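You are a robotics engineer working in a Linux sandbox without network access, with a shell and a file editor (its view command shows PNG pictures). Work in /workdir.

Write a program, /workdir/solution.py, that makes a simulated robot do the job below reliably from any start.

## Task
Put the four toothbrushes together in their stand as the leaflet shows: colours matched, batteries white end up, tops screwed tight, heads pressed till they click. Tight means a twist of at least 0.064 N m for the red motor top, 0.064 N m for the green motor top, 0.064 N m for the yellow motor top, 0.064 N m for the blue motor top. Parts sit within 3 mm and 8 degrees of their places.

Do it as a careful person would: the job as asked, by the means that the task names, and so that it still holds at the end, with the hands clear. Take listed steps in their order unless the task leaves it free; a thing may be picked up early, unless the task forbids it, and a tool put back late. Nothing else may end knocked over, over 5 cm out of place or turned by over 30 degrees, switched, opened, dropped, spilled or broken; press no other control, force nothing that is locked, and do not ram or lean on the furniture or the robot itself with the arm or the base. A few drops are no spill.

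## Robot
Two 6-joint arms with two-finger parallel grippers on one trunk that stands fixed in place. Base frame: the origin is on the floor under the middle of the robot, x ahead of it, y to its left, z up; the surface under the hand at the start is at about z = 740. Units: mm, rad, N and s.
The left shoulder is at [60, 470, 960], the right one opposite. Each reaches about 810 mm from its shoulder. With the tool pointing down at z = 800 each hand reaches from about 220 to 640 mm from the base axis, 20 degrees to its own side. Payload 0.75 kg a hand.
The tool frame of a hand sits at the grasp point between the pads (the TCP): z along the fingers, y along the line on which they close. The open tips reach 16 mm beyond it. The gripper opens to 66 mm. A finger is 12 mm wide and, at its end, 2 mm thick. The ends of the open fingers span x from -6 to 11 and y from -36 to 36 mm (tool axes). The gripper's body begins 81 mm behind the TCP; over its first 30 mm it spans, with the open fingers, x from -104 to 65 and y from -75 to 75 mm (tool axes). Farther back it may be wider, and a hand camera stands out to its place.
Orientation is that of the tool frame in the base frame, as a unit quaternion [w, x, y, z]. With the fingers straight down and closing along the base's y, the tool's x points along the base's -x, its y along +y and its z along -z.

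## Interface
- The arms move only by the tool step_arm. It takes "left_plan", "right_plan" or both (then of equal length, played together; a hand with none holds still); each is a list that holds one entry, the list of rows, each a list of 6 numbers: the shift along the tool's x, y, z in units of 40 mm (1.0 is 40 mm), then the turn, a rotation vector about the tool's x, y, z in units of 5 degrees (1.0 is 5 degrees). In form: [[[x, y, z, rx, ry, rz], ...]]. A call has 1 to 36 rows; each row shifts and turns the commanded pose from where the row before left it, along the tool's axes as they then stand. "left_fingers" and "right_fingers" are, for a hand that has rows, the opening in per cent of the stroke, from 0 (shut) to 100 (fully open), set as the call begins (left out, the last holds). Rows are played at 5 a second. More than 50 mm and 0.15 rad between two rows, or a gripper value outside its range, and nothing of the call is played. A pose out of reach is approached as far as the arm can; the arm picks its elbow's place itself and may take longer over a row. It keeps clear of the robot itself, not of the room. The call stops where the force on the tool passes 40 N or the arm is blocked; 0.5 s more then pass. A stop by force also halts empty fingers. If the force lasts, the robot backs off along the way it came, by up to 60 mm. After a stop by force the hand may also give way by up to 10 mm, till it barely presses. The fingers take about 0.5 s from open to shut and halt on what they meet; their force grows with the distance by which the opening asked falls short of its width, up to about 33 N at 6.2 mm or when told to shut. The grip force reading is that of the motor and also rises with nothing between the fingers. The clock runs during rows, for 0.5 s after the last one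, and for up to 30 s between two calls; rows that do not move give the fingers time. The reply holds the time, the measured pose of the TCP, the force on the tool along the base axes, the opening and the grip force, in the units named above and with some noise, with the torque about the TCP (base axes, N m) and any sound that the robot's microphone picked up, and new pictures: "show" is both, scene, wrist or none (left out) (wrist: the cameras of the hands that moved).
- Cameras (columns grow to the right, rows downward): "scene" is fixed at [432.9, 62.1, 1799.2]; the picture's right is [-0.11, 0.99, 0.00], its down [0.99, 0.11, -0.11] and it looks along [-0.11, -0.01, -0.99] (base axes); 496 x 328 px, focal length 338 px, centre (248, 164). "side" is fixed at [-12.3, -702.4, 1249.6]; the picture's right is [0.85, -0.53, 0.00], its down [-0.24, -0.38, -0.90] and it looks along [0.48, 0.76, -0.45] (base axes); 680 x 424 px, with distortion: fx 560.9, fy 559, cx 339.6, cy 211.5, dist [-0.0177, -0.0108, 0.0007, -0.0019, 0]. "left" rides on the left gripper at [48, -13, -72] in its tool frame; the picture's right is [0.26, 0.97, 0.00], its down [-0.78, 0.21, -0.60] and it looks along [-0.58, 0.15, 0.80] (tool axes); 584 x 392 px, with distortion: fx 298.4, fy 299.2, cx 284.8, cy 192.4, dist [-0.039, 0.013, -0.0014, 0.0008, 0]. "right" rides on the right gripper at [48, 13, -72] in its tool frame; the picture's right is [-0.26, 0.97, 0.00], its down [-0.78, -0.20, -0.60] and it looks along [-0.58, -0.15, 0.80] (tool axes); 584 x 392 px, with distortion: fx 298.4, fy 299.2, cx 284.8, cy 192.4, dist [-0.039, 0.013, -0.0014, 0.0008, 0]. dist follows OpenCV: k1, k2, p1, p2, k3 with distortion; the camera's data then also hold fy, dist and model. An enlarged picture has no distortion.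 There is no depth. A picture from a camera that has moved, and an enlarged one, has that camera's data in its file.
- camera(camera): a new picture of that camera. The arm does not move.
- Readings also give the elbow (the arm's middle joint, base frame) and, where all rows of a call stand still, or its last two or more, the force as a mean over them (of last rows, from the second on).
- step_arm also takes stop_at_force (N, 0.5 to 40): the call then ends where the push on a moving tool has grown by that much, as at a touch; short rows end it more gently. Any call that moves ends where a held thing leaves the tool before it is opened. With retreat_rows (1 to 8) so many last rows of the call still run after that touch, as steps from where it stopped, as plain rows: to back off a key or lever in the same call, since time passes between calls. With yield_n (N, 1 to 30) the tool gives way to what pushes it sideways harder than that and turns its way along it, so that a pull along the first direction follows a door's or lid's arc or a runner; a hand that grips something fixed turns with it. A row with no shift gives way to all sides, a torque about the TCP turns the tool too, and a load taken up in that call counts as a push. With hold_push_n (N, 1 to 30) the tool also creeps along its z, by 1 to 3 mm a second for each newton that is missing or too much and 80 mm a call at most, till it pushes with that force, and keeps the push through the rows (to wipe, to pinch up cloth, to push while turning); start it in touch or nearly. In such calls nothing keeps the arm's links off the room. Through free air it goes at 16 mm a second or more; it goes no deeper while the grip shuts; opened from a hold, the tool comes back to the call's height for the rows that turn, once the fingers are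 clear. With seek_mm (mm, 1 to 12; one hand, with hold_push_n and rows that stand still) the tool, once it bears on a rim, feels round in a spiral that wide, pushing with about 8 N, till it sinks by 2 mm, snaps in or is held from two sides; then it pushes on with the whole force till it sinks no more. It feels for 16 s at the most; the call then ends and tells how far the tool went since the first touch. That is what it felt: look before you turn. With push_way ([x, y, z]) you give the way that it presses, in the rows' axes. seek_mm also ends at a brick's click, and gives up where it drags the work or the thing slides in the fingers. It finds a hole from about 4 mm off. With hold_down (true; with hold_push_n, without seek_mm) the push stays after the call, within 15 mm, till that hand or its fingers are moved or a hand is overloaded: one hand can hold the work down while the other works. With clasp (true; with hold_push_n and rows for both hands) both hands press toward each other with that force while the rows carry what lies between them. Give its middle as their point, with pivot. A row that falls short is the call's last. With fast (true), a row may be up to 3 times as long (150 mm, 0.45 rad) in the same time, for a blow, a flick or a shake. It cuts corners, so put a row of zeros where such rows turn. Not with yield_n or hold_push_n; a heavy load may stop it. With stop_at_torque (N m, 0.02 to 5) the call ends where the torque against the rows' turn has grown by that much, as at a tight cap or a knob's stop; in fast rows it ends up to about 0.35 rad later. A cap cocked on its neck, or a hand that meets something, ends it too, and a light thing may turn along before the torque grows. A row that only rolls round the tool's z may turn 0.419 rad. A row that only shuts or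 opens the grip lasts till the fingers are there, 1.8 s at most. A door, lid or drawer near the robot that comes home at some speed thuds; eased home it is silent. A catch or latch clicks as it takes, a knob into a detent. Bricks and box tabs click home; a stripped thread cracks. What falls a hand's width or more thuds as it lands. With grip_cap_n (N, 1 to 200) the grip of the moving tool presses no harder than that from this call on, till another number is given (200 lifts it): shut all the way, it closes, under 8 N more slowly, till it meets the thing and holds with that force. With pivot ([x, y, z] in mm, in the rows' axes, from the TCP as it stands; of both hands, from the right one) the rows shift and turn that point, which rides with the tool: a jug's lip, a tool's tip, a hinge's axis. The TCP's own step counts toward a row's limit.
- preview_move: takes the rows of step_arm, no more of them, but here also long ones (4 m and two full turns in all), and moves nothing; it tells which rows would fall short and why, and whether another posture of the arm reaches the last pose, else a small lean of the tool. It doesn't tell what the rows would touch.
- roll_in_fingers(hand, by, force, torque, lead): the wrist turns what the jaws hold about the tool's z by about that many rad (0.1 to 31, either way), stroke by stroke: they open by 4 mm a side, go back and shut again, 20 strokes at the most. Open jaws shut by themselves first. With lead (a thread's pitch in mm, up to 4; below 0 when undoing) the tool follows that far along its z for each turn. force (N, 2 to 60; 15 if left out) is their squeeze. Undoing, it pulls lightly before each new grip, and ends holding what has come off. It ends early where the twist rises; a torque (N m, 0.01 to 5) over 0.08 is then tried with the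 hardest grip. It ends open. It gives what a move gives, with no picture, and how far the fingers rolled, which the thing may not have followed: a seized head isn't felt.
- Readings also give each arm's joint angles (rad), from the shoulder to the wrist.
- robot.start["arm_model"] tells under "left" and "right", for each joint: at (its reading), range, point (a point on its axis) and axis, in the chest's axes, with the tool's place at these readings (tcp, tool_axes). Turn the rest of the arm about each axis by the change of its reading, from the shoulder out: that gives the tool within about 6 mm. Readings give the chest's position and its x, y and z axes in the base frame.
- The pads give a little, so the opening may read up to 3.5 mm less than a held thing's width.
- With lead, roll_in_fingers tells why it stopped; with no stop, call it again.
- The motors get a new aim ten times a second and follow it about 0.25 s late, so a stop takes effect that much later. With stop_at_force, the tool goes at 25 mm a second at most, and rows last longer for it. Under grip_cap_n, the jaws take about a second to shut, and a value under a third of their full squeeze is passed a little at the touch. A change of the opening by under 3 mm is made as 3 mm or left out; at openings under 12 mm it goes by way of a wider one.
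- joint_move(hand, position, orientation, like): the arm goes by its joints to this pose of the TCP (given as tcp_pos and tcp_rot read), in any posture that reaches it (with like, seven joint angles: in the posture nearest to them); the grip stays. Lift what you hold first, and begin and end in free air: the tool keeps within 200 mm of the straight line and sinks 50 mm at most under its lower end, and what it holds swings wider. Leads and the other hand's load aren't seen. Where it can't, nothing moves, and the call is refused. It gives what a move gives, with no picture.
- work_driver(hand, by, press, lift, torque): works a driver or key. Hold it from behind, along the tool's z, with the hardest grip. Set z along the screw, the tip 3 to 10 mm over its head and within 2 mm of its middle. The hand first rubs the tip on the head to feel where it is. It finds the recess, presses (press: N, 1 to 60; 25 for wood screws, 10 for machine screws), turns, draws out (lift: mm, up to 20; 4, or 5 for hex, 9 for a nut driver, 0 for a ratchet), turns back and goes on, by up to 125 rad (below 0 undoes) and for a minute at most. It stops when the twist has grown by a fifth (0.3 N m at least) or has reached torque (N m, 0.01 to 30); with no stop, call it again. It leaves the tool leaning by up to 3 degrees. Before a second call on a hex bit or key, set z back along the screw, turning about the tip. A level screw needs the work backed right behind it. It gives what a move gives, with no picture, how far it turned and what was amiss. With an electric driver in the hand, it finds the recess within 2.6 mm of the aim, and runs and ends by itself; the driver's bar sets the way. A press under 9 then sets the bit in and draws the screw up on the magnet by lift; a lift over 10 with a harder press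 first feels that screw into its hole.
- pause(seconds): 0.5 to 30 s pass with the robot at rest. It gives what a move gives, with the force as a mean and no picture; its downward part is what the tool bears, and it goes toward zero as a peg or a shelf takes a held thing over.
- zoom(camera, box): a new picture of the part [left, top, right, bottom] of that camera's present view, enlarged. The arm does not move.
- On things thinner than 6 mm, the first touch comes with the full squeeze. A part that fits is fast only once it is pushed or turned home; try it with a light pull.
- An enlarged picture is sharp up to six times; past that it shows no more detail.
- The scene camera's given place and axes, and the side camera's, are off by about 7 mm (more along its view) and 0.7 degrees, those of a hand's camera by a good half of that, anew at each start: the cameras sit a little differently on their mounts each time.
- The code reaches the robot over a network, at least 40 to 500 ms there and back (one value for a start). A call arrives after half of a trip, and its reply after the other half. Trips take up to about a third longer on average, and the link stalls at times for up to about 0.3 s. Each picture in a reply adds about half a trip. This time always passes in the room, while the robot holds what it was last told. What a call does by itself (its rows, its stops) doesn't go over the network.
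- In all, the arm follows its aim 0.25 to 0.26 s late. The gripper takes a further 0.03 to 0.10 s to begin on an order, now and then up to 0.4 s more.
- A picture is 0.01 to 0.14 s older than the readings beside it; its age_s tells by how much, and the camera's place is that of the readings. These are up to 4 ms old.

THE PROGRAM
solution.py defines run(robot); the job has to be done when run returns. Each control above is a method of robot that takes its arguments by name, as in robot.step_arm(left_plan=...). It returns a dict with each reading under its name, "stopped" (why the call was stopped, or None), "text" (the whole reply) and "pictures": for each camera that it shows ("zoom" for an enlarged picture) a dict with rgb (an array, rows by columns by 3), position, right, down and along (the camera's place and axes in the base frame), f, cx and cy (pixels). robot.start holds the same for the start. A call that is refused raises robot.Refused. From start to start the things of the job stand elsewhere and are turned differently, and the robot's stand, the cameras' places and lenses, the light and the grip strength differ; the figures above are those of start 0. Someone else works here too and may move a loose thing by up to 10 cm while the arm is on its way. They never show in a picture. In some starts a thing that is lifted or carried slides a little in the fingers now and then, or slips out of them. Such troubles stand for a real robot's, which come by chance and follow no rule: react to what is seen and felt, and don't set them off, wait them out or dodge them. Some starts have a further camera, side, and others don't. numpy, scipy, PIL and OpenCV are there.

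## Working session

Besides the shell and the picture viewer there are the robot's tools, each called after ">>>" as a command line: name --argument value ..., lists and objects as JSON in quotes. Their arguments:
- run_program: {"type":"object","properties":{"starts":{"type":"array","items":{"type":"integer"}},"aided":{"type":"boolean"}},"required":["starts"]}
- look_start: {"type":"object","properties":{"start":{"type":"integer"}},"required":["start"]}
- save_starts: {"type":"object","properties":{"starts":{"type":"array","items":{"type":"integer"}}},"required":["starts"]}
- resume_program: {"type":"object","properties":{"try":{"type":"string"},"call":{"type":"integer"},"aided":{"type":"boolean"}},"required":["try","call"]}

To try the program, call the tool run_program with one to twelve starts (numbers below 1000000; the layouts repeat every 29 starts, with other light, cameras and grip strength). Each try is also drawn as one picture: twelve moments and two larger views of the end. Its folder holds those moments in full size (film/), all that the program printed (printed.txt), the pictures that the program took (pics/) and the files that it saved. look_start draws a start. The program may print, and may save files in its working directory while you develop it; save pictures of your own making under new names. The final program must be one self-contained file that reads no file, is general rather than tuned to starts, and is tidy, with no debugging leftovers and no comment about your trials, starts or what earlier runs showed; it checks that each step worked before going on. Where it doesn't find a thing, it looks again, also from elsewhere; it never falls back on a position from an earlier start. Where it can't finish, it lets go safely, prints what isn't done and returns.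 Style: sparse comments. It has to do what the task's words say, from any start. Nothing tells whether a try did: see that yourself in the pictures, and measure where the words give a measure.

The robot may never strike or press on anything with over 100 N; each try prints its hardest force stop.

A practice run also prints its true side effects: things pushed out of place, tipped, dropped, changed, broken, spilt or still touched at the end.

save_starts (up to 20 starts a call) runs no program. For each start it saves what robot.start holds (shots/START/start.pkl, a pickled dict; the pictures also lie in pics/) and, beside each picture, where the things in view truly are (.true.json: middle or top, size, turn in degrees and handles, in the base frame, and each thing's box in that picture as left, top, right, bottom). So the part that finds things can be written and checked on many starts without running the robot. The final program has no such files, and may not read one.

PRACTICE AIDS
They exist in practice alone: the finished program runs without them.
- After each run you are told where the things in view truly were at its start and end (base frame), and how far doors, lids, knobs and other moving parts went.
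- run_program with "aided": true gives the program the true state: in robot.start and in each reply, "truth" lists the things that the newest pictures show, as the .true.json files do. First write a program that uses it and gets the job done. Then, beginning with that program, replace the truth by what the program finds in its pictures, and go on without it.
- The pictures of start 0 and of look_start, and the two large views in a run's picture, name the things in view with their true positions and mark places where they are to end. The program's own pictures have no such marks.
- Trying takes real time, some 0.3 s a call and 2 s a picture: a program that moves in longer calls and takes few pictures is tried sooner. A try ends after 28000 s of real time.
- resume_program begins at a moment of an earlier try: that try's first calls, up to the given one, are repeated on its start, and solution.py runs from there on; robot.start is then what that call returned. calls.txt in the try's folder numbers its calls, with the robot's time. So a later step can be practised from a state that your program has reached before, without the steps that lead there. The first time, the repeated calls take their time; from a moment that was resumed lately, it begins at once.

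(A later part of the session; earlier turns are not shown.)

```bash
cd /workdir && ls && wc -l src/* && cat src/70_job.py
```

```text
build.py
dev
lv
mont.py
pics
runs
shots
solution.py
src
start0
tab.py
tmp
   124 src/10_geometry.py
   185 src/20_vision.py
   241 src/30_parts.py
   133 src/35_stand.py
    34 src/38_hand.py
   331 src/40_arm.py
    83 src/45_eyes.py
   202 src/50_finding.py
   243 src/55_plans.py
   327 src/60_handling.py
   315 src/70_job.py
  2218 total


# ---------------------------------------------------------------- the job

class Job(Hands):
    """The steps of the leaflet."""

    def on(self, brush, height):
        return pose(self.world.stand.T[:3, :3], brush.point(height))

    def align(self, arm, view, brush, height):
        """Shift a view, and its hand, so that a brush is seen in its place near a height."""
        trial, ray = copy(brush), unit(brush.point(height) - view.eye)
        trial.covered = max(brush.covered, FLOOR + min(height, SEAT['ring']) - 45)
        prior = block_diag(np.linalg.inv(arm.doubt + 0.3 * np.eye(3)), 1e8 * np.eye(3))
        others = self.world.things(brush) + [brush.newcomer] * ('top' in brush.kinds and bool(brush.newcomer))
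        share = brush.solids and fit_part(trial, [view], prior, (6, 4, 2.5, 1.5, 0.8, 0.5), others, height, blind=30)
        shift = brush.point(height) - trial.point(height)
        if not share or share < (0.56 if arm.held else 0.45) or norm(shift) > 3 + np.sqrt(3 * np.trace(arm.doubt)):
            arm.doubt = arm.doubt + 0.3 * np.eye(3)
            return False
        view.T = shifted(view.T, shift)
        arm.correct(shift)
        arm.doubt = 0.04 * np.eye(3) + ray @ arm.doubt @ ray * np.outer(ray, ray)
        return True

    def sight(self, arm, brush, views=None):
        """Measure where the held part is over a brush, in a view of each hand. False if it is not seen."""
        part = arm.held
        X = np.vstack([swollen(part.hull(), 5), circle(brush.point(ENTRY[part.kind] - 25), 17)[0]])
        views = views or {hand: self.eyes.close_up(hand, X) for hand in self.arms}
        for hand, view in views.items():
            self.align(hand, view, brush, ENTRY[part.kind])
        return self.see_held(arm, views[arm], views[self.other(arm)], [brush] if brush.solids else [])

    def over(self, arm, brush, gap, aside=0 * EX, lean=0 * EX):
        """The tool's pose with which the held part is some way over its entry."""
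        T = self.on(brush, ENTRY[arm.held.kind] + gap)
        return twisted(T, np.r_[aside, lean], T[:3, 3]) @ inv(arm.hold)

    def askew(self, arm, brush):
        T = self.over(arm, brush, 0)
        return self.world.cost(arm, T, arm.reading('gripper_width'), PLACING[:2], [arm.held]) == np.inf

    def entered(self, part, brush):
        """Whether the held part has found its way in. A head that misses the shaft goes too far."""
        if part.kind == 'head':
            return self.link.clicked or -10.7 < gap_of(part) < -2.5
        return gap_of(part) < -{'top': 2, 'handle': 24}.get(part.kind, 12) and norm((part.point(0) - brush.foot)[:2]) < 15

    def offer(self, arm, brush, tried):
        """Set the held part on its entry, twice at the most, while the other hand watches from a new side."""
        part, spy, over = arm.held, self.other(arm), partial(self.over, arm, brush)
        kind, entry, clear = part.kind, ENTRY[part.kind], brush.proud(part.kind)
        fall = 4 + int(entry - min(RELEASE[kind], entry - 3)) // 3
        way, lean = plan_draw(self.world, arm, self.on(brush, entry))
        poses = [arm.T, over(clear + 10, lean=lean), over(RELEASE[kind] - entry)]
        tried.append(self.watch(spy, brush.point(entry + 5), [brush, part], poses, tried))
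        seen = self.sight(arm, brush, {spy: tried[-1], arm: self.view(arm)})
        if self.askew(arm, brush):
            raise Trouble(f'the {part} has slid too far in the fingers')
        way, lean = plan_draw(self.world, arm, self.on(brush, entry), spy.bulk())
        before, beyond = np.outer(DRAW[kind], way)
        for again in (len(tried) > 1, True):
            if lean.any() or abs(gap_of(part) - clear - 22) > 8 or norm((part.point(0) - brush.foot)[:2]) > 6:
                arm.line(over(clear + 16, lean=lean), 6)
            arm.line(over(clear + 7, lean=lean), 4, rest=2)
            if not self.sight(arm, brush) and not seen:
                raise Trouble(f'the {part} is not seen in the fingers')
            arm.settle(over(clear + 3.5, before * (not clear), lean), 2.5, 1 if lean.any() else 0.7, 2)
            if clear:
                # the top first passes over the battery, which then keeps it from straying
                arm.line(over(3.5, lean=lean), 2, rest=1, free=False)
                arm.line(over(3, before, lean), 2, free=False)
            if not clear or gap_of(part) < 5.3:
                arm.line(over(-1.5, before, lean), 2, free=False)
                if lean.any():
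                    arm.draw([over(-1, beyond, lean), over(-1, beyond * 0.7), over(-1)], fall)
                else:
                    arm.bear_down(2.5, rest=fall)
                if not self.entered(part, brush) and kind != 'head' and (again or not clear):
                    arm.bear_down(4, rest=3, seek_mm=3)
                if clear:
                    self.sight(arm, brush)
                if self.entered(part, brush):
                    return
            arm.line(shifted(arm.T, (clear + 16 - gap_of(part)) * UP), 6)
        raise Trouble(f'the {part} does not go in')

    def insert(self, arm, brush):
        """Bring the held part over its brush and down into it, or onto it."""
        part, clear, tried = arm.held, brush.proud(arm.held.kind), []
        self.link.clicked = False
        for left in (2, 1, 0):
            self.travel(arm, self.over(arm, brush, clear + 26))
            try:
                return self.offer(arm, brush, tried)
            except Trouble:
                held = arm.reading('gripper_width') > 2
                if held and self.entered(part, brush):
                    return
                if not (held and left) or self.askew(arm, brush):
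                    raise
            arm.line(shifted(arm.T, max(clear + 26 - gap_of(part), 0) * UP), 8)

    def inspect(self, spy, brush, part):
        """Look for a part that was let go on a brush, if need be from more sides. True if it is there."""
        seat, tried = SEAT[part.kind], []
        part.T, part.covered = self.on(brush, seat), FLOOR + (ENTRY[part.kind] + 1) * (part.kind in ('handle', 'battery'))
        for count in range(4):
            if count or np.abs(spy.q - PARK).max() < 0.3:
                spy = self.other(spy) if count % 2 else spy
                self.park(self.other(spy))
                tried.append(self.watch(spy, brush.point(max(seat + 15, ENTRY[part.kind] + 5)), [brush], tried=tried))
            close = self.eyes.close_up(spy, swollen(np.vstack([part.hull(), brush.point(seat - 20)]), 12))
            self.align(spy, close, brush, seat)
            prior, others = certainty([0.4, 0.4, 3, 0.5, 0.5, 15]), self.world.things(brush)
            share, best = best_fit(lambda trial: (fit_part(trial, [close], prior, others=others), trial),
                                   [part.at(shifted(part.T, lift * UP)) for lift in (0, 5, 10, 16)], 0.03)
            if share > 0.48:
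                part.T = best.T
                break
        part.covered = -np.inf
        return share > 0.48

    def turn_top(self, brush, stroke, alone):
        """Take the top of a brush and turn it clockwise, one stroke each time that this is resumed."""
        arm, opening = stroke.arm, WIDTH['top'] + 10
        # bearing down stretches the arm a little
        poses = pose(p=brush.foot - 1.2 * alone * unit((brush.foot - arm.shoulder) * [1, 1, 0])) @ stroke.poses
        view = self.view(arm, self.travel(arm, backed(poses[0], 60), alone, opening=opening, rest=2, show='wrist'))
        self.align(arm, view, brush, SEAT['top'] + 20)
        arm.settle(backed(poses[0], 38), 10, 2.5, 9, poses[0][:3, 2])
        path = list(arm.solve_all(poses)[0])
        while True:
            arm.settle(poses[0], 10, 1.5 if alone else 3, 4)
            arm.close(WIDTH['top'], 200 if alone else 15)
            if alone:
                arm.bear_down(3, thinned(path, arm.q - path[0]))
            else:
                arm.follow(thinned(path, arm.q - path[0]), rest=1, free=False)
            arm.open(opening)
            yield stroke.sweep
            arm.follow(thinned(path[::-1]))

    def run_down(self, brush):
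        """Screw a top down with one hand; at the end the handle turns along."""
        stroke = min((plan_stroke(self.world, arm, brush) for arm in self.arms), key=by_cost)
        if stroke.poses is not None:
            turned = 0
            for sweep in self.turn_top(brush, stroke, True):
                turned += sweep
                if turned > 6.3 * np.pi:
                    break
            self.withdraw(stroke.arm, distance=55, prefer=-stroke.arm.T[:3, 2])
        brush.slack = 1

    def tighten(self, brush):
        """Hold the handle and turn the top till it sinks no more and the fingers slip on it."""
        holder, hold, stroke = plan_hold(self.world, self.arms, brush)
        T = pose(p=brush.foot) @ hold
        view = self.view(holder, self.travel(holder, backed(T, 55), opening=WIDTH['handle'] + 8, rest=2, show='wrist'))
        self.align(holder, view, brush, SEAT['top'])
        holder.settle(backed(T, 22), 10, 1.5, 3, T[:3, 2])
        holder.settle(T, 8, 1.2, 2.5, T[:3, 2])
        holder.close(WIDTH['handle'])
        top = Part('top', brush.colour, self.on(brush, SEAT['top']))
        before, turned, total = self.top_height(holder, top), 0, 0
        for sweep in self.turn_top(brush, stroke, False):
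            turned, total = turned + sweep, total + sweep
            if turned > 80 * DEG:
                now = self.top_height(holder, top)
                tight = before - now < 0.45 * PITCH * turned / (2 * np.pi) and holder.grips(WIDTH['handle'])
                before, turned = now, 0
                if tight or total > 8 * np.pi:
                    break
        self.withdraw(stroke.arm, distance=55, prefer=-stroke.arm.T[:3, 2])
        self.park(stroke.arm)
        holder.open(WIDTH['handle'] + 8)
        self.withdraw(holder, distance=55, prefer=-holder.T[:3, 2])
        if top.point(0)[2] > FLOOR + SEAT['top'] + 3.5:
            self.run_down(brush)
            raise Trouble(f'the {top} had not caught its thread')
        if not tight:
            raise Trouble(f'the {top} is not tight')
        brush.slack = 0

    def top_height(self, holder, top):
        """The height of the top's foot over the fingers that hold the handle."""
        close = self.eyes.close_up(holder, swollen(top.hull()[:64], 10))
        if fit_part(top, [close], certainty([1, 1, 4, 0.5, 0.5, 1]), (6, 3, 1.5, 0.8, 0.5)) < 0.25:
            raise Trouble(f'the {top} is not seen')
        return (top.point(0) - holder.T[:3, 3]) @ top.axis

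    def choose(self, kind, brush):
        """The loose part that goes on a brush next."""
        for _ in range(3):
            while self.stale:
                self.survey()
            parts = [p for p in self.world.parts if p.kind == kind and p.colour not in set(COLOURS) - {brush.colour}]
            if parts:
                side = np.sign(brush.foot[1] - self.world.stand.T[1, 3])
                return max(parts, key=lambda part: (self.world.perched(part), side * part.middle[1]))
            self.stale = True
        raise Trouble(f'no {kind} for the {brush} is to be found')

    def place(self, part, brush, avoid):
        """Take a part and let it go on a brush. Gives the hand that is free to watch."""
        goal = self.on(brush, RELEASE[part.kind])
        for _ in range(4):
            move = self.grip(part, goal, avoid)
            arm = move.arm
            # a head that is on the shaft would lift the brush, so it is put right where it is
            on_shaft = part.kind == 'head' and norm(part.point(0) - goal[:3, 3]) < 12 and part.axis[2] > 0.98
            if on_shaft:
                break
            self.withdraw(arm, prefer=UP * (20 if abs(part.axis[2]) > 0.95 else 1))
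            if move.final:
                self.insert(arm, brush)
                break
            self.set_down(arm, move.goal, move.opening)
            avoid.pop()
        else:
            raise Trouble(f'no grip on the {part} suits its place')
        self.world.parts.remove(part)
        self.loose.remove((part.kind, part.colour))
        arm.held, brush.newcomer, high = None, part, part.point(0)[2] - goal[2, 3]
        if on_shaft:
            self.link.clicked = high < 2.5
            arm.line(pose(goal[:3, :3], part.point(0)) @ inv(arm.hold), rest=1, free=False)
        if part.kind == 'head':
            arm.press(range(8, 37, 4), high + 5)
        arm.open(move.opening)
        self.withdraw(arm, distance=55)
        return self.other(arm)

    def mount(self, kind, brush, avoid):
        """Put the next part on a brush, and see that it sits right."""
        if any(arm.held for arm in self.arms):
            raise Trouble('a hand is not free')
        spy = self.arms[0] if brush.newcomer else self.place(self.choose(kind, brush), brush, avoid)
        part = brush.newcomer
        seen = self.inspect(spy, brush, part)
        brush.newcomer = None
        off = twist(self.on(brush, SEAT[kind]), part.T, part.point(0))
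        if kind == 'head':
            right = off[2] < 3 and abs(off[5]) < 5.5 * DEG if seen else self.link.clicked
        else:
            right = seen and off[2] < (8.5 if kind == 'top' else 3)
        if right:
            return brush.add(kind)
        self.loose.append((part.kind, part.colour))
        self.world.parts.append(part)
        self.stale = self.stale or not seen
        raise Trouble(f'the {part} is not in its place')

    def attempt(self, step, *arguments, tries=6):
        for count in range(tries):
            try:
                return step(*arguments)
            except Trouble as trouble:
                print(f'Trying again: {trouble}.' if count + 1 < tries else f'Giving up: {trouble}.')
                self.let_go()
        raise Trouble('a step failed every time')

    def hardship(self, kind, brush):
        try:
            return Planner(self.world, self.arms, self.choose(kind, brush)).plan(self.on(brush, RELEASE[kind])).cost
        except Trouble:
            return np.inf

    def assemble(self):
        brushes = [self.world.brushes[self.world.stand.colours[k]] for k in (0, 3, 2, 1)]
        for kind in SEAT:
            while waiting := [brush for brush in brushes if kind not in brush.kinds or brush.slack]:
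                brush = max(waiting, key=lambda brush: brush.slack)
                if brush.slack:
                    self.attempt(self.run_down if brush.slack > 1 else self.tighten, brush)
                    continue
                if self.hardship(kind, brush) > 14:
                    brush = min(waiting, key=lambda brush: self.hardship(kind, brush))
                self.attempt(self.mount, kind, brush, [])

    def report(self):
        for brush in self.world.brushes.values() if self.world else ():
            missing = [kind for kind in SEAT if kind not in brush.kinds] + ['tightening'] * bool(brush.slack)
            if missing:
                print(f'Not done on the {brush}: {", ".join(missing)}.')


def gap_of(part):
    """How far the foot of a part is over its entry."""
    return part.point(0)[2] - FLOOR - ENTRY[part.kind]


def thinned(path, offset=0):
    """A path with as few rows as its turns allow."""
    step = 4 if np.abs(np.diff(path, axis=0))[:, :5].max() < 0.01 else 1
    return [q + offset for q in path[step:-1:step] + path[-1:]]


def run(robot):
    job = Job(robot)
    try:
        job.calibrate()
        job.assemble()
        print('All four toothbrushes are put together.')
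    except Trouble as trouble:
        print(f'Stopped: {trouble}.')
        job.report()
    for arm in job.arms if job.world else ():
        try:
            job.park(arm)
        except Trouble as trouble:
            print(f'The {arm.side} arm stays where it is: {trouble}.')
```

```bash
cd /workdir && cat src/60_handling.py
```

```text
# ---------------------------------------------------------------- moving about and handling parts

PARK = np.array([0, -0.8, 2, 0, 1.5, 0])
# changes of shoulder and elbow that take the hand up and in
RAISES = [np.array([0, -a, b, 0, 0, 0]) for a, b in
          ((0.04, 0), (0.12, 0), (0.2, 0), (0.3, 0.15), (0.42, 0.15), (0.6, 0.4))]
# views in the stand's axes for the left arm: x, y, distance, heading, tilt, roll
CALIBRATION = [(0, 60, 330, 40, 20, -40), (0, 90, 260, 45, 15, -95), (0, 60, 260, 45, 10, 15),
               (0, 60, 260, -20, 45, 20), (0, 30, 260, 70, 35, -40), (0, -30, 280, 30, 50, -30),
               (0, 30, 220, 0, 25, -80), (0, -40, 240, 40, 15, 30)]
SURVEY = [(-140, -20, 310, 80, 15, 0), (-80, 60, 320, 45, 0, 0), (-150, 250, 300, -50, 5, 0),
          (-60, 270, 320, 0, -5, 0), (110, 280, 320, 35, 15, 0), (110, 280, 340, -20, 20, 0)]
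LOOSE = ([(kind, colour) for kind in ('top', 'handle') for colour in COLOURS] + [('battery', 'purple')] * 4
         + [('head', 'cyan')] * 4 + [('ring', colour) for colour in COLOURS])


class Hands:
    """Both arms, their eyes and what they know of the table."""

    def __init__(self, robot):
        self.link = Link(robot)
        self.arms = [Arm(self.link, side) for side in ('left', 'right')]
        self.eyes = Eyes(self.link, self.arms)
        self.world, self.loose, self.gone, self.stale, self.surveys = None, list(LOOSE), [], True, 0

    def other(self, arm):
        return self.arms[arm is self.arms[0]]

    def room(self, arm, poses, opening=0, skip=()):
        return self.world.room(np.array(poses), arm.balls(opening), [arm.held, *skip], self.other(arm).bulk())

    def swing(self, arm, q, **options):
        """Go to a posture over everything that is in the way."""
        arm.correct(-arm.nudge)
        best = (np.inf,)
        for i, j in sorted(np.ndindex(len(RAISES), len(RAISES)), key=sum):
            stops = [arm.q, arm.q + RAISES[i], q + RAISES[j], q][i == 0:]
            stops[0] = arm.q
            path = [p for a, b in zip(stops, stops[1:]) for p in arm.swing(b, a)]
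            fine = np.linspace([arm.q] + path[:-1], path, 3)[1:].swapaxes(0, 1).reshape(-1, 6)
            poses = np.array([arm.T] + [arm.tool(p) for p in fine])
            room = self.room(arm, poses, options.get('opening', 0))
            gone = np.r_[0, np.cumsum(norm(np.diff(poses[:, :3, 3], axis=0)))]
            lack = (np.min([room[0] + 0.2 * gone, room[-1] + 0.2 * (gone[-1] - gone)], 0).clip(None, 22) - room).max()
            if lack < best[0] - 1 and ((arm.low < fine) & (fine < arm.high + 0.05))[:, 1:3].all():
                best = (lack, path, room.min() - min(room[0], room[-1], 2))
            if lack < 2:
                break
        if len(best) == 1 or best[2] < 0:
            raise Trouble('no free way was found')
        return arm.follow(best[1], **options)

    def travel(self, arm, T, alone=True, **options):
        q = arm.solve(T, 0.01)
        if q is None:
            raise Trouble('a pose is out of reach')
        if alone:
            self.park(self.other(arm))
        return self.swing(arm, q, **options)

    def park(self, arm):
        if np.abs(arm.q - PARK).max() > 0.15:
            self.swing(arm, PARK)

    def withdraw(self, arm, skip=(), distance=45, prefer=UP):
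        """Back out along the straight way that leaves the most room."""
        ways = [unit(prefer), UP, -arm.T[:3, 2], *unit(UP + circle(0, 0.4, count=8)[0]), *unit(UP + circle(0, 1, count=8)[0])]
        rooms = [self.room(arm, shifted(arm.T, np.outer([0.15, 0.3, 0.5, 0.75, 1], way) * distance), skip=skip)
                 .clip(None, 6).mean() + 1.5 * way @ prefer for way in ways]
        for k in np.argsort(rooms)[::-1]:
            path = arm.straight(shifted(arm.T, distance * ways[k]), 12)
            if path:
                return arm.follow(path)

    def view(self, arm, reply=None):
        reply = reply or self.link.call('camera', camera=arm.side)
        return self.eyes.hand_view(arm, reply['pictures'][arm.side], self.world.things())

    def watch(self, spy, target, skip, poses=(), tried=()):
        """Post a hand where it sees a point from aside while the other goes through some poses."""
        world, other = self.world, self.other(spy)
        R = tool_axes(np.arange(-100, 101, 10) * DEG, np.arange(25, 66, 10)[:, None] * DEG).reshape(-1, 3, 3)
        T = np.array([spy.aim(target, distance, axes) for axes in R for distance in (190, 225, 260)])
        sights = apply(T, spy.camera[:3, 3]) - target
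        rays = pose(np.array([turn_onto(UP, way) for way in unit(sights)]), target)
        beam = np.c_[np.outer(np.arange(8, 170, 7), UP), np.full(24, 4)]
        free = world.room(rays, beam, skip, placed((*poses, other.T)[0], other.balls()), ground=False)
        behind = world.leaflet.distance(apply(rays, np.outer(np.arange(40, 400, 20), -UP))).min(1)
        cost = (world.cost(spy, T, STROKE, [(0, 0), (30, 0)], other=other.bulk(*poses), margin=6)
                + 3 * ramp(free, 8, -8) + ramp(behind, 30, 10) + 12 * (rays[:, 2, 2] - 0.36) ** 2 + norm(sights) / 150)
        for view in tried:
            cost += 3 * ramp(unit(sights) @ unit(view.eye - target), 0.85, 0.97)
        for _ in range(4):
            k = cost.argmin()
            try:
                return self.view(spy, self.travel(spy, T[k], alone=False, opening=STROKE, rest=2, show='wrist'))
            except Trouble:
                cost[norm(T[:, :3, 3] - T[k, :3, 3]) < 50] = np.inf
        raise Trouble(f'the {spy.side} hand finds no place to watch from')

    def tour(self, arm, stations, turn=0):
        views = []
        for x, y, distance, heading, tilt, roll in stations:
            R = tool_axes(arm.sign * (heading + turn) * DEG, tilt * DEG) @ rot_z(-arm.sign * roll * DEG)
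            T = arm.aim(apply(self.world.stand.T, [x, -arm.sign * y, DECK - 8]), distance, R)
            if arm.solve(T) is not None and T[2, 3] > FLOOR + 120:
                try:
                    views.append(self.view(arm, self.travel(arm, T, opening=STROKE, rest=2, show='wrist')))
                except Trouble:
                    continue
        return views

    def calibrate(self):
        for arm in self.arms:
            arm.follow(arm.swing(PARK))
        self.scene_views()
        self.world = World(self.eyes.stand)
        for arm in self.arms:
            for turn in (0, 15, -15):
                if len(arm.sightings) < 6:
                    self.tour(arm, CALIBRATION, turn)
            if len(arm.sightings) < 6:
                raise Trouble(f'the {arm.side} hand does not see the stand')

    def scene_views(self):
        for name in ['scene', 'scene'] + ['side'] * ('side' in self.eyes.gains):
            try:
                return self.eyes.fixed_views(name)
            except Trouble:
                continue
        if self.world is None:
            raise Trouble('the stand is not to be seen')
        return []

    def survey(self):
        """Find all loose parts afresh, each time from somewhat other places."""
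        turn = (0, 18, -18)[self.surveys % 3]
        views = [view for arm in self.arms[::-1] for view in self.tour(arm, SURVEY, turn)]
        for arm in self.arms:
            self.park(arm)
        self.identify(views + self.scene_views())

    def identify(self, views):
        world = self.world
        world.leaflet, world.cloths = world.leaflet or Leaflet(views, world.stand), Cloths(views)
        spots = grid((200, 780), (-520, 620), 4)
        spots = spots[(world.cloths.distance(spots + TABLE * UP) > 8) & (world.leaflet.distance(spots + TABLE * UP) > 8)]
        former, world.parts, self.surveys = world.parts, [], self.surveys + 1
        for kind, colour in self.loose:
            former = [old for old in former if all(norm(old.middle - part.middle) > 15 for part in world.parts)]
            part = next((old for old in former if (old.kind, old.colour) == (kind, colour)), None)
            for skip in (self.gone, [])[not self.gone:]:
                found = search(kind, colour, views, spots, world.stand, world.things(), [world.leaflet, *skip],
                               0.2 if part else 0.1)
                if found:
                    part = found.at(shifted(found.T, -world.stand.distance(found.hull()).min() * UP))
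                    break
            world.parts += [part] if part else []
        self.stale = len(world.parts) < len(self.loose) and self.surveys < 3

    def forget(self, part):
        """A part is not where it was thought to be, so the next survey looks elsewhere first."""
        self.world.parts = [other for other in self.world.parts if other is not part]
        self.gone, self.stale = self.gone[-3:] + [part], True

    def refind(self, part, view, radius):
        """Seek a part near its last place in one view."""
        stand, others = self.world.stand, self.world.things(part)
        starts = [shifted(part.T, min(radius / 3, 7) * way) for way in (0 * UP, EX, -EX, EY, -EY)]
        perched = self.world.perched(part)
        found = not perched and search(part.kind, part.colour, [view], around(part.middle, radius, 1.5 + radius / 50),
                                       stand, others)

        def fit(trial):
            share = fit_part(trial, [view], resting(trial, 5, 2), (6, 3.5, 2, 1.2, 0.8), others)
            return share - 0.02 * abs(stand.distance(trial.hull()).min()) * (not perched), trial

        share, best = best_fit(fit, [part.at(T) for T in starts] + [found] * bool(found), 0.02)
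        part.T = best.T if share > 0.47 else part.T
        return share > 0.47

    def audit(self, view, but):
        """Make sure that the loose parts in a view are still where they were."""
        for part in self.world.parts:
            X, normals, names = part.surface()
            own = (names == part.colour) & (apply(part.T, X)[:, 2] > part.middle[2] - 6)
            uv = view.project(apply(part.T, X[own]))
            if part is not but and not self.world.perched(part) and view.shows(uv, 15).all() and norm(view.eye - part.middle) < 400:
                evidence = Evidence([view], self.world.things(part))
                spots = around(part.T[:3, 3], 6, 3) + part.T[2, 3] * UP
                shown = evidence.share(part.colour, spots, X[own] @ part.T[:3, :3].T).max()
                seen = view.at(evidence.free[0], uv).mean()
                hides_itself = part.kind == 'battery' and abs(unit(view.eye - part.middle) @ part.axis) > 0.9
                if seen > 0.8 and shown < 0.05 and not hides_itself and not self.refind(part, view, 120):
                    self.forget(part)
                    raise Trouble(f'the {part} has been moved')

    def measure(self, arm, part, view):
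        """Measure a loose part and its neighbours in a hand's view. False if it lies elsewhere."""
        world, before = self.world, part.middle
        if not self.refind(part, view, 20) and not self.refind(part, view, 130):
            self.forget(part)
            raise Trouble(f'the {part} is not where it was')
        if norm(part.middle - before) > 30:
            return False
        close = self.eyes.close_up(arm, swollen(part.hull(), 10))
        self.refind(part, close, 6)
        if not world.perched(part):
            sunk = np.clip(-world.stand.distance(part.hull()).min(), -5, 5) * UP
            part.T, view.T = shifted(part.T, sunk), shifted(view.T, sunk)
            arm.correct(sunk)
        self.audit(view, part)
        for other in world.parts:
            if other is not part and norm(other.middle - part.middle) < 100:
                trial = copy(other)
                if fit_part(trial, [view], resting(trial, 3, 0.3), (5, 3, 1.5, 1), world.things(other)) > 0.55:
                    other.T = trial.T
        return True

    def grip(self, part, goal, avoid):
        """Close a hand on a part with a grasp that suits the goal, or a place where the grip can be changed."""
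        move = Planner(self.world, self.arms, part, avoid).plan(goal)
        for attempt in range(5):
            arm = move.arm
            view = self.view(arm, self.travel(arm, self.standoff(part, move), opening=move.opening,
                                              rest=2, show='wrist'))
            measured = self.measure(arm, part, view)
            move = Planner(self.world, [arm] if attempt > 1 and measured else self.arms, part, avoid).plan(goal)
            way = twist(arm.T, self.standoff(part, move), arm.T[:3, 3])
            if measured and move.arm is arm and norm(way[:3]) < 35 and norm(way[3:]) < 25 * DEG:
                break
        else:
            raise Trouble(f'no grasp of the {part} was settled on')
        T = part.T @ move.take
        avoid.append(move.take)
        if norm(way[:3]) > 4 or norm(way[3:]) > 3 * DEG:
            arm.settle(backed(self.standoff(part, move), -10), 10, 3.5, 9, T[:3, 2], opening=move.opening)
        arm.settle(backed(T, 8), 10, 1.2, 3, T[:3, 2], opening=move.opening)
        arm.settle(T, 4, 1.5, 1.5)
        arm.close(WIDTH[part.kind])
        arm.held, arm.hold = part, shifted(inv(move.give), apply(inv(arm.T), T[:3, 3]) * [1, 0, 1])
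        arm.refresh()
        return move

    def standoff(self, part, move):
        T = part.T @ move.take
        proud = 16 - apply(inv(T), part.hull())[:, 2].min()
        for back in np.arange(proud + 26, 0, -8):
            if move.arm.solve(backed(T, back), 0.03) is not None:
                break
        return backed(T, back)

    def see_held(self, arm, own, second=None, others=()):
        """Measure how a part sits in the fingers, even if it has slid or swung in them. False if it is not seen.
        A second view, of the other hand, also tells where the fingers are."""
        part, views = arm.held, [own, second] if second else [own]
        if arm.reading('gripper_width') < 2:
            raise Trouble(f'the {part} has slipped out')
        if second:
            arm.doubt = arm.doubt + 0.4 * np.eye(3)
            own.doubt, second.doubt = 0 * arm.doubt, arm.doubt + self.other(arm).doubt

        def fit(trial, play=(1.5, 0.8, 1.5, 1.5, 4, 1.5)):
            share = fit_part(trial, views, certainty(play, arm.T[:3, :3]), others=others, focus=0)
            return share * (trial.distance(apply(arm.T, 10 * UP)) < 8), trial, views[-1].slip

        best = best_fit(fit, [copy(part)])
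        if best[0] < 0.6:
            other = best_fit(lambda trial: fit(trial, [3, 0.8, 3, 1.5, 8, 1.5]), map(part.at, slides(arm, views, others)))
            best = other if other[0] > best[0] + 0.08 else best
        share, found, slip = best
        if share > 0.36:
            arm.hold = inv(arm.T) @ found.T
            arm.correct(arm.doubt @ np.linalg.solve(second.doubt, slip) if second else 0)
        return share > 0.36

    def set_down(self, arm, goal, opening):
        part = arm.held
        reply = self.travel(arm, shifted(goal @ inv(arm.hold), 40 * UP), rest=2, show='wrist')
        view = self.view(arm, reply)
        self.audit(view, part)
        self.see_held(arm, view)
        self.see_held(arm, self.eyes.close_up(arm, swollen(part.hull(), 10)))
        T = goal @ inv(arm.hold)
        arm.line(shifted(T, 25 * UP), 8)
        arm.line(shifted(T, 6 * UP), 6)
        arm.bear_down(1.5, rest=7)
        arm.open(opening)
        part.T = shifted(goal, (part.middle - apply(goal, part.length / 2 * UP)) * [1, 1, 0])
        self.withdraw(arm, prefer=-arm.T[:3, 2])

    def put_away(self, arm):
        """Set down whatever a hand holds, on the handiest free spot."""
        part, opening = arm.held, WIDTH[arm.held.kind] + 10
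        goals = np.array([T @ pose(rot_z(SPINS)) for T in Planner(self.world, [arm], part).rest_poses()])
        for drop in (0, 4, 10, 20):
            there = shifted(goals.reshape(-1, 4, 4), drop * UP)
            cost = self.world.cost(arm, there @ inv(arm.hold), opening, PLACING, [part])
            cost += 30 * bool(drop) * there[:, 2, 2]
            if cost.min() < np.inf:
                self.stale = self.stale or drop > 0
                return self.set_down(arm, there[cost.argmin()], opening)
        raise Trouble(f'there is no place for the {part}')

    def let_go(self):
        """Bring both hands to a safe, empty state, whatever has happened."""
        for arm in sorted(self.arms, key=lambda arm: -arm.T[2, 3]):
            for _ in range(3):
                try:
                    if arm.held and arm.reading('gripper_width') < 2:
                        self.forget(arm.held)
                        arm.held = None
                    if not arm.held and arm.opening == 0:
                        arm.open(arm.reading('gripper_width') + 9)
                    if self.room(arm, [arm.T])[0] < 12:
                        self.withdraw(arm, prefer=UP if arm.held else -arm.T[:3, 2])
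                    if arm.held:
                        self.put_away(arm)
                    break
                except Trouble:
                    self.stale = True


def swollen(X, margin):
    return X + margin * unit(X - X.mean(0))
```

```bash
cd /workdir && cat lv; ./lv 035_start128 595 700 | cut -c1-170 | head -150
```

```text
#!/bin/bash
# lv RUN from to [grep -v pattern]
awk -v a=$2 -v b=$3 '{n=substr($1,2)+0} n>=a&&n<=b' /workdir/runs/$1*/log.txt | grep -v "${4:-xxxx}" | cut -c1-${W:-210}
[595 1436s]  closed 24.80 13.90
[599 1444s]  settle [ 1.4 -0.2  1.2] n 1 bend 1.07
[600 1446s]  closed 24.80 13.90
[603 1449s]  top z 9.32 [0.71] TRUE [433.0, 103.0, 868.0] t1 y151.0
[607 1459s] plan green top left cost 6.31 take -70 give -70 open 36.00 tip s 27.95 
[607 1459s] === MOUNT top green brush
[607 1459s]  plan green top left cost 6.31 take -70 give -70 open 36.00 tip s 27.95 
[609 1473s]  view 668_left unlocated
[610 1473s]  measure green top True moved [-0.5 -3.5 -1.5] tilt 89 nudge [0.  0.  0.3] [0.76, 0.33, 0.5, 0.76, 0.67, 0.74, 0.68, 0.75] TRUE [609.0, 294.0, 753.0] t91 y166
[610 1473s]  plan green top left cost 6.49 take 80 give 80 open 36.00 tip s 28.96 
[611 1483s]  view 670_left unlocated
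[612 1483s]  measure green top True moved [2.9 1.6 0.4] tilt 89 nudge [0.  0.  3.2] [0.95, 0.96, 0.95, 0.96, 0.96, 0.64, 0.96, 0.17] TRUE [609.0, 294.0, 753.0] t91 y166.0
[612 1483s]  plan green top left cost 6.01 take 80 give 80 open 36.00 tip s 28.96 
[613 1485s]  settle [1.1 0.1 2.8] n 1 bend 0.86
[615 1488s]  settle [-0.   0.2 -0.3] n 2 bend 0.84
[617 1490s]  settle [ 0.2 -1.   1.4] n 2 bend 0.84
[618 1492s]  closed 24.80 25.20
[619 1493s]  insert
[620 1501s]   offer
[620 1501s]    draw way [-0.7 -0.7  0. ] lean 7.00
[621 1506s]     view 680_right innov [-1.2 -0.3  0.9] nudge [-1.1 -0.2  0.8]
[621 1506s]    watch right from [   9. -161.   94.]
[622 1506s]    view 681_left unlocated
[622 1506s]    align right [ 0.  -0.5 -0.8] [0.61]
[622 1506s]    align left [0. 0. 0.] [0.5]
[622 1506s]    held True foot [-2.8  0.6 -1.4] turn [ 1.1  1.  -0. ] [0.91] [0.91, 0.88] TRUE [434.0, 41.0, 904.0] t3 y173.0
[622 1506s]    draw way [-0.7 -0.7  0. ] lean 7.00
[626 1509s]    align left [0. 0. 0.] [0.3]
[626 1509s]    align right [ 1.  -0.  -0.1] [0.74]
[626 1509s]    held True foot [ 0.2  1.1 -0.5] turn [-0.1 -0.   0. ] [0.85] [0.87, 0.79] TRUE [439.0, 44.0, 894.0] t8 y173.0
[628 1512s]    settle [ 0.1 -0.3  1.6] n 2 bend 1.55
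[635 1518s]    align left [0. 0. 0.] [0.46]
[635 1518s]    align right [ 0.2 -0.2 -0.4] [0.68]
[635 1518s]    held True foot [ 0.   0.2 -0.2] turn [-0.1  0.   0. ] [0.83] [0.87, 0.77] TRUE [438.0, 43.0, 893.0] t8 y173.0
[636 1520s]    settle [ 0.  -0.4 -0.2] n 1 bend 1.55
[640 1529s]    bear 2.50  moved [-4.1 -7.4  0. ] foot [ 0.9 -2.5 78.9] F [-0.8, -0.4, 7.7] Tq [0.02, 0.11, 0.02]
[641 1546s]     > ['the left tool went since the first touch: [-3.6, -3.8, -3.3]']
[641 1546s]    bear 4 3 moved [-3.5 -3.6 -3.4] foot [-2.3 -4.8 75.5] F [4.2, -0.1, 8.8] Tq [0.43, -0.03, -0.07]
[643 1546s]    align left [-0.   3.1  0.2] [0.65]
[643 1546s]    align right [ 2.2  0.  -0.2] [0.84]
[643 1546s]    held True foot [ 2.2 -0.6 -2.5] turn [ 1.9 -1.  -0.2] [0.92] [0.87, 0.93] TRUE [431.0, 32.0, 875.0] t4 y175.0
[646 1549s]   align right [0. 0. 0.] [0.27]
[648 1557s]    view 708_left innov [-1.1  0.  -0.9] nudge [-0.9  0.1 -0.8]
[648 1557s]   watch left from [-184.  -21.   73.]
[649 1557s]   align left [0. 0. 0.] [0.3]
[650 1562s]    view 710_left innov [-0.8 -0.1 -0.7] nudge [-0.6 -0.1 -0.6]
[650 1562s]   watch left from [-53. 158. 151.]
[651 1562s]   align left [0. 0. 0.] [0.22]
[653 1571s]    view 713_right innov [-1.3  0.4  0.3] nudge [-1.2  0.4  0.3]
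[653 1571s]   watch right from [ -22. -160.   96.]
[654 1571s]   align right [0. 0. 0.] [0.21]
[654 1571s]  inspect green top False [0. 0. 0.] [ 0.   0.  -0.3] [0.07, 0.06, 0.06, 0.05] TRUE [426.0, 31.0, 875.0] t6 y175.0
[654 1571s]  !! mount the green top is not in its place
[654 1571s] PRINT Trying again: the green top is not in its place.
[654 1571s] let_go
[654 1571s] === MOUNT top green brush
[654 1571s]  survey
[655 1574s]   view 715_right innov [-1.1 -0.3 -1.2] nudge [-1.1 -0.2 -1.1]
[656 1577s]   view 716_right innov [-1.2  0.4 -0.5] nudge [-1.1  0.4 -0.5]
[657 1582s]   view 717_right innov [-1.3 -0.3  0.5] nudge [-1.2 -0.4  0.5]
[658 1585s]   view 718_right innov [0.2 0.3 0.1] nudge [0.2 0.3 0.1]
[659 1588s]   view 719_right innov [1.1 1.4 1.2] nudge [0.9 1.3 1.1]
[660 1592s]   view 720_right unlocated
[662 1600s]   view 723_left innov [-0.7  0.5 -0.3] nudge [-0.6  0.3 -0.2]
[663 1603s]   view 724_left innov [-0.5  0.1  0.2] nudge [-0.4  0.1  0.2]
[664 1607s]   view 725_left innov [-0.7 -0.2 -0.5] nudge [-0.7 -0.2 -0.4]
[665 1610s]   view 726_left innov [-0.4 -0.2 -0.3] nudge [-0.3 -0.2 -0.3]
[666 1613s]   view 727_left innov [-0.4 -0.   0.1] nudge [-0.3  0.   0. ]
[667 1617s]   view 728_left unlocated
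[675 1621s]  found 10 of 10 yellow top[ 545 -232  754]t93 head[498 253 785]t0 head[498 193 785]t0 head[ 495 -218  785]t0 head[ 496 -159  785]t0 blue ring[ 475 -367  744]t
[675 1621s]  plan green top left cost 3.52 take 10 give 10 open 36.00 tip s 20.15 
[676 1638s]  view 737_left innov [-1.1  0.   0.1] nudge [-1.   0.   0.1]
[676 1638s]   refind green top False [415.8  49.2 868. ]
[676 1638s]   refind green top False [415.8  49.2 868. ]
[676 1638s]   !! measure the green top is not where it was
[676 1638s]  !! mount the green top is not where it was
[676 1638s] PRINT Trying again: the green top is not where it was.
[676 1638s] let_go
[676 1638s] === MOUNT top green brush
[676 1638s]  survey
[678 1648s]   view 739_right innov [-1.  -0.5 -0.9] nudge [-1.  -0.4 -0.8]
[679 1651s]   view 740_right innov [-0.9 -0.1 -1. ] nudge [-0.8 -0.1 -0.9]
[680 1655s]   view 741_right innov [-0.8 -0.3 -0.1] nudge [-0.7 -0.3 -0.1]
[681 1658s]   view 742_right unlocated
[682 1661s]   view 743_right innov [0.6 1.1 1. ] nudge [0.4 1.1 0.9]
[683 1664s]   view 744_right unlocated
[685 1673s]   view 746_left innov [-0.2  0.2 -0.4] nudge [-0.1  0.2 -0.4]
[686 1676s]   view 747_left innov [-0.2  0.2 -0.7] nudge [-0.2  0.2 -0.7]
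[687 1680s]   view 748_left innov [-0.6 -0.  -0.4] nudge [-0.6 -0.  -0.4]
[688 1683s]   view 749_left innov [ 0.3 -2.  -0.1] nudge [ 0.3 -1.9 -0.1]
[689 1686s]   view 750_left innov [0.1 0.1 0.8] nudge [0.  0.1 0.7]
[690 1689s]   view 751_left unlocated
[698 1693s]  found 9 of 10 yellow top[ 544 -233  753]t91 head[ 497 -158  785]t0 head[ 496 -218  785]t0 head[498 191 785]t0 head[498 252 785]t0 blue ring[ 481 -369  744]t0
[698 1693s]  survey
[699 1711s]   view 760_right innov [-0.9 -0.2 -0.8] nudge [-0.8 -0.1 -0.8]
[700 1714s]   view 761_right innov [-0.8  0.4 -0.3] nudge [-0.8  0.4 -0.3]
```

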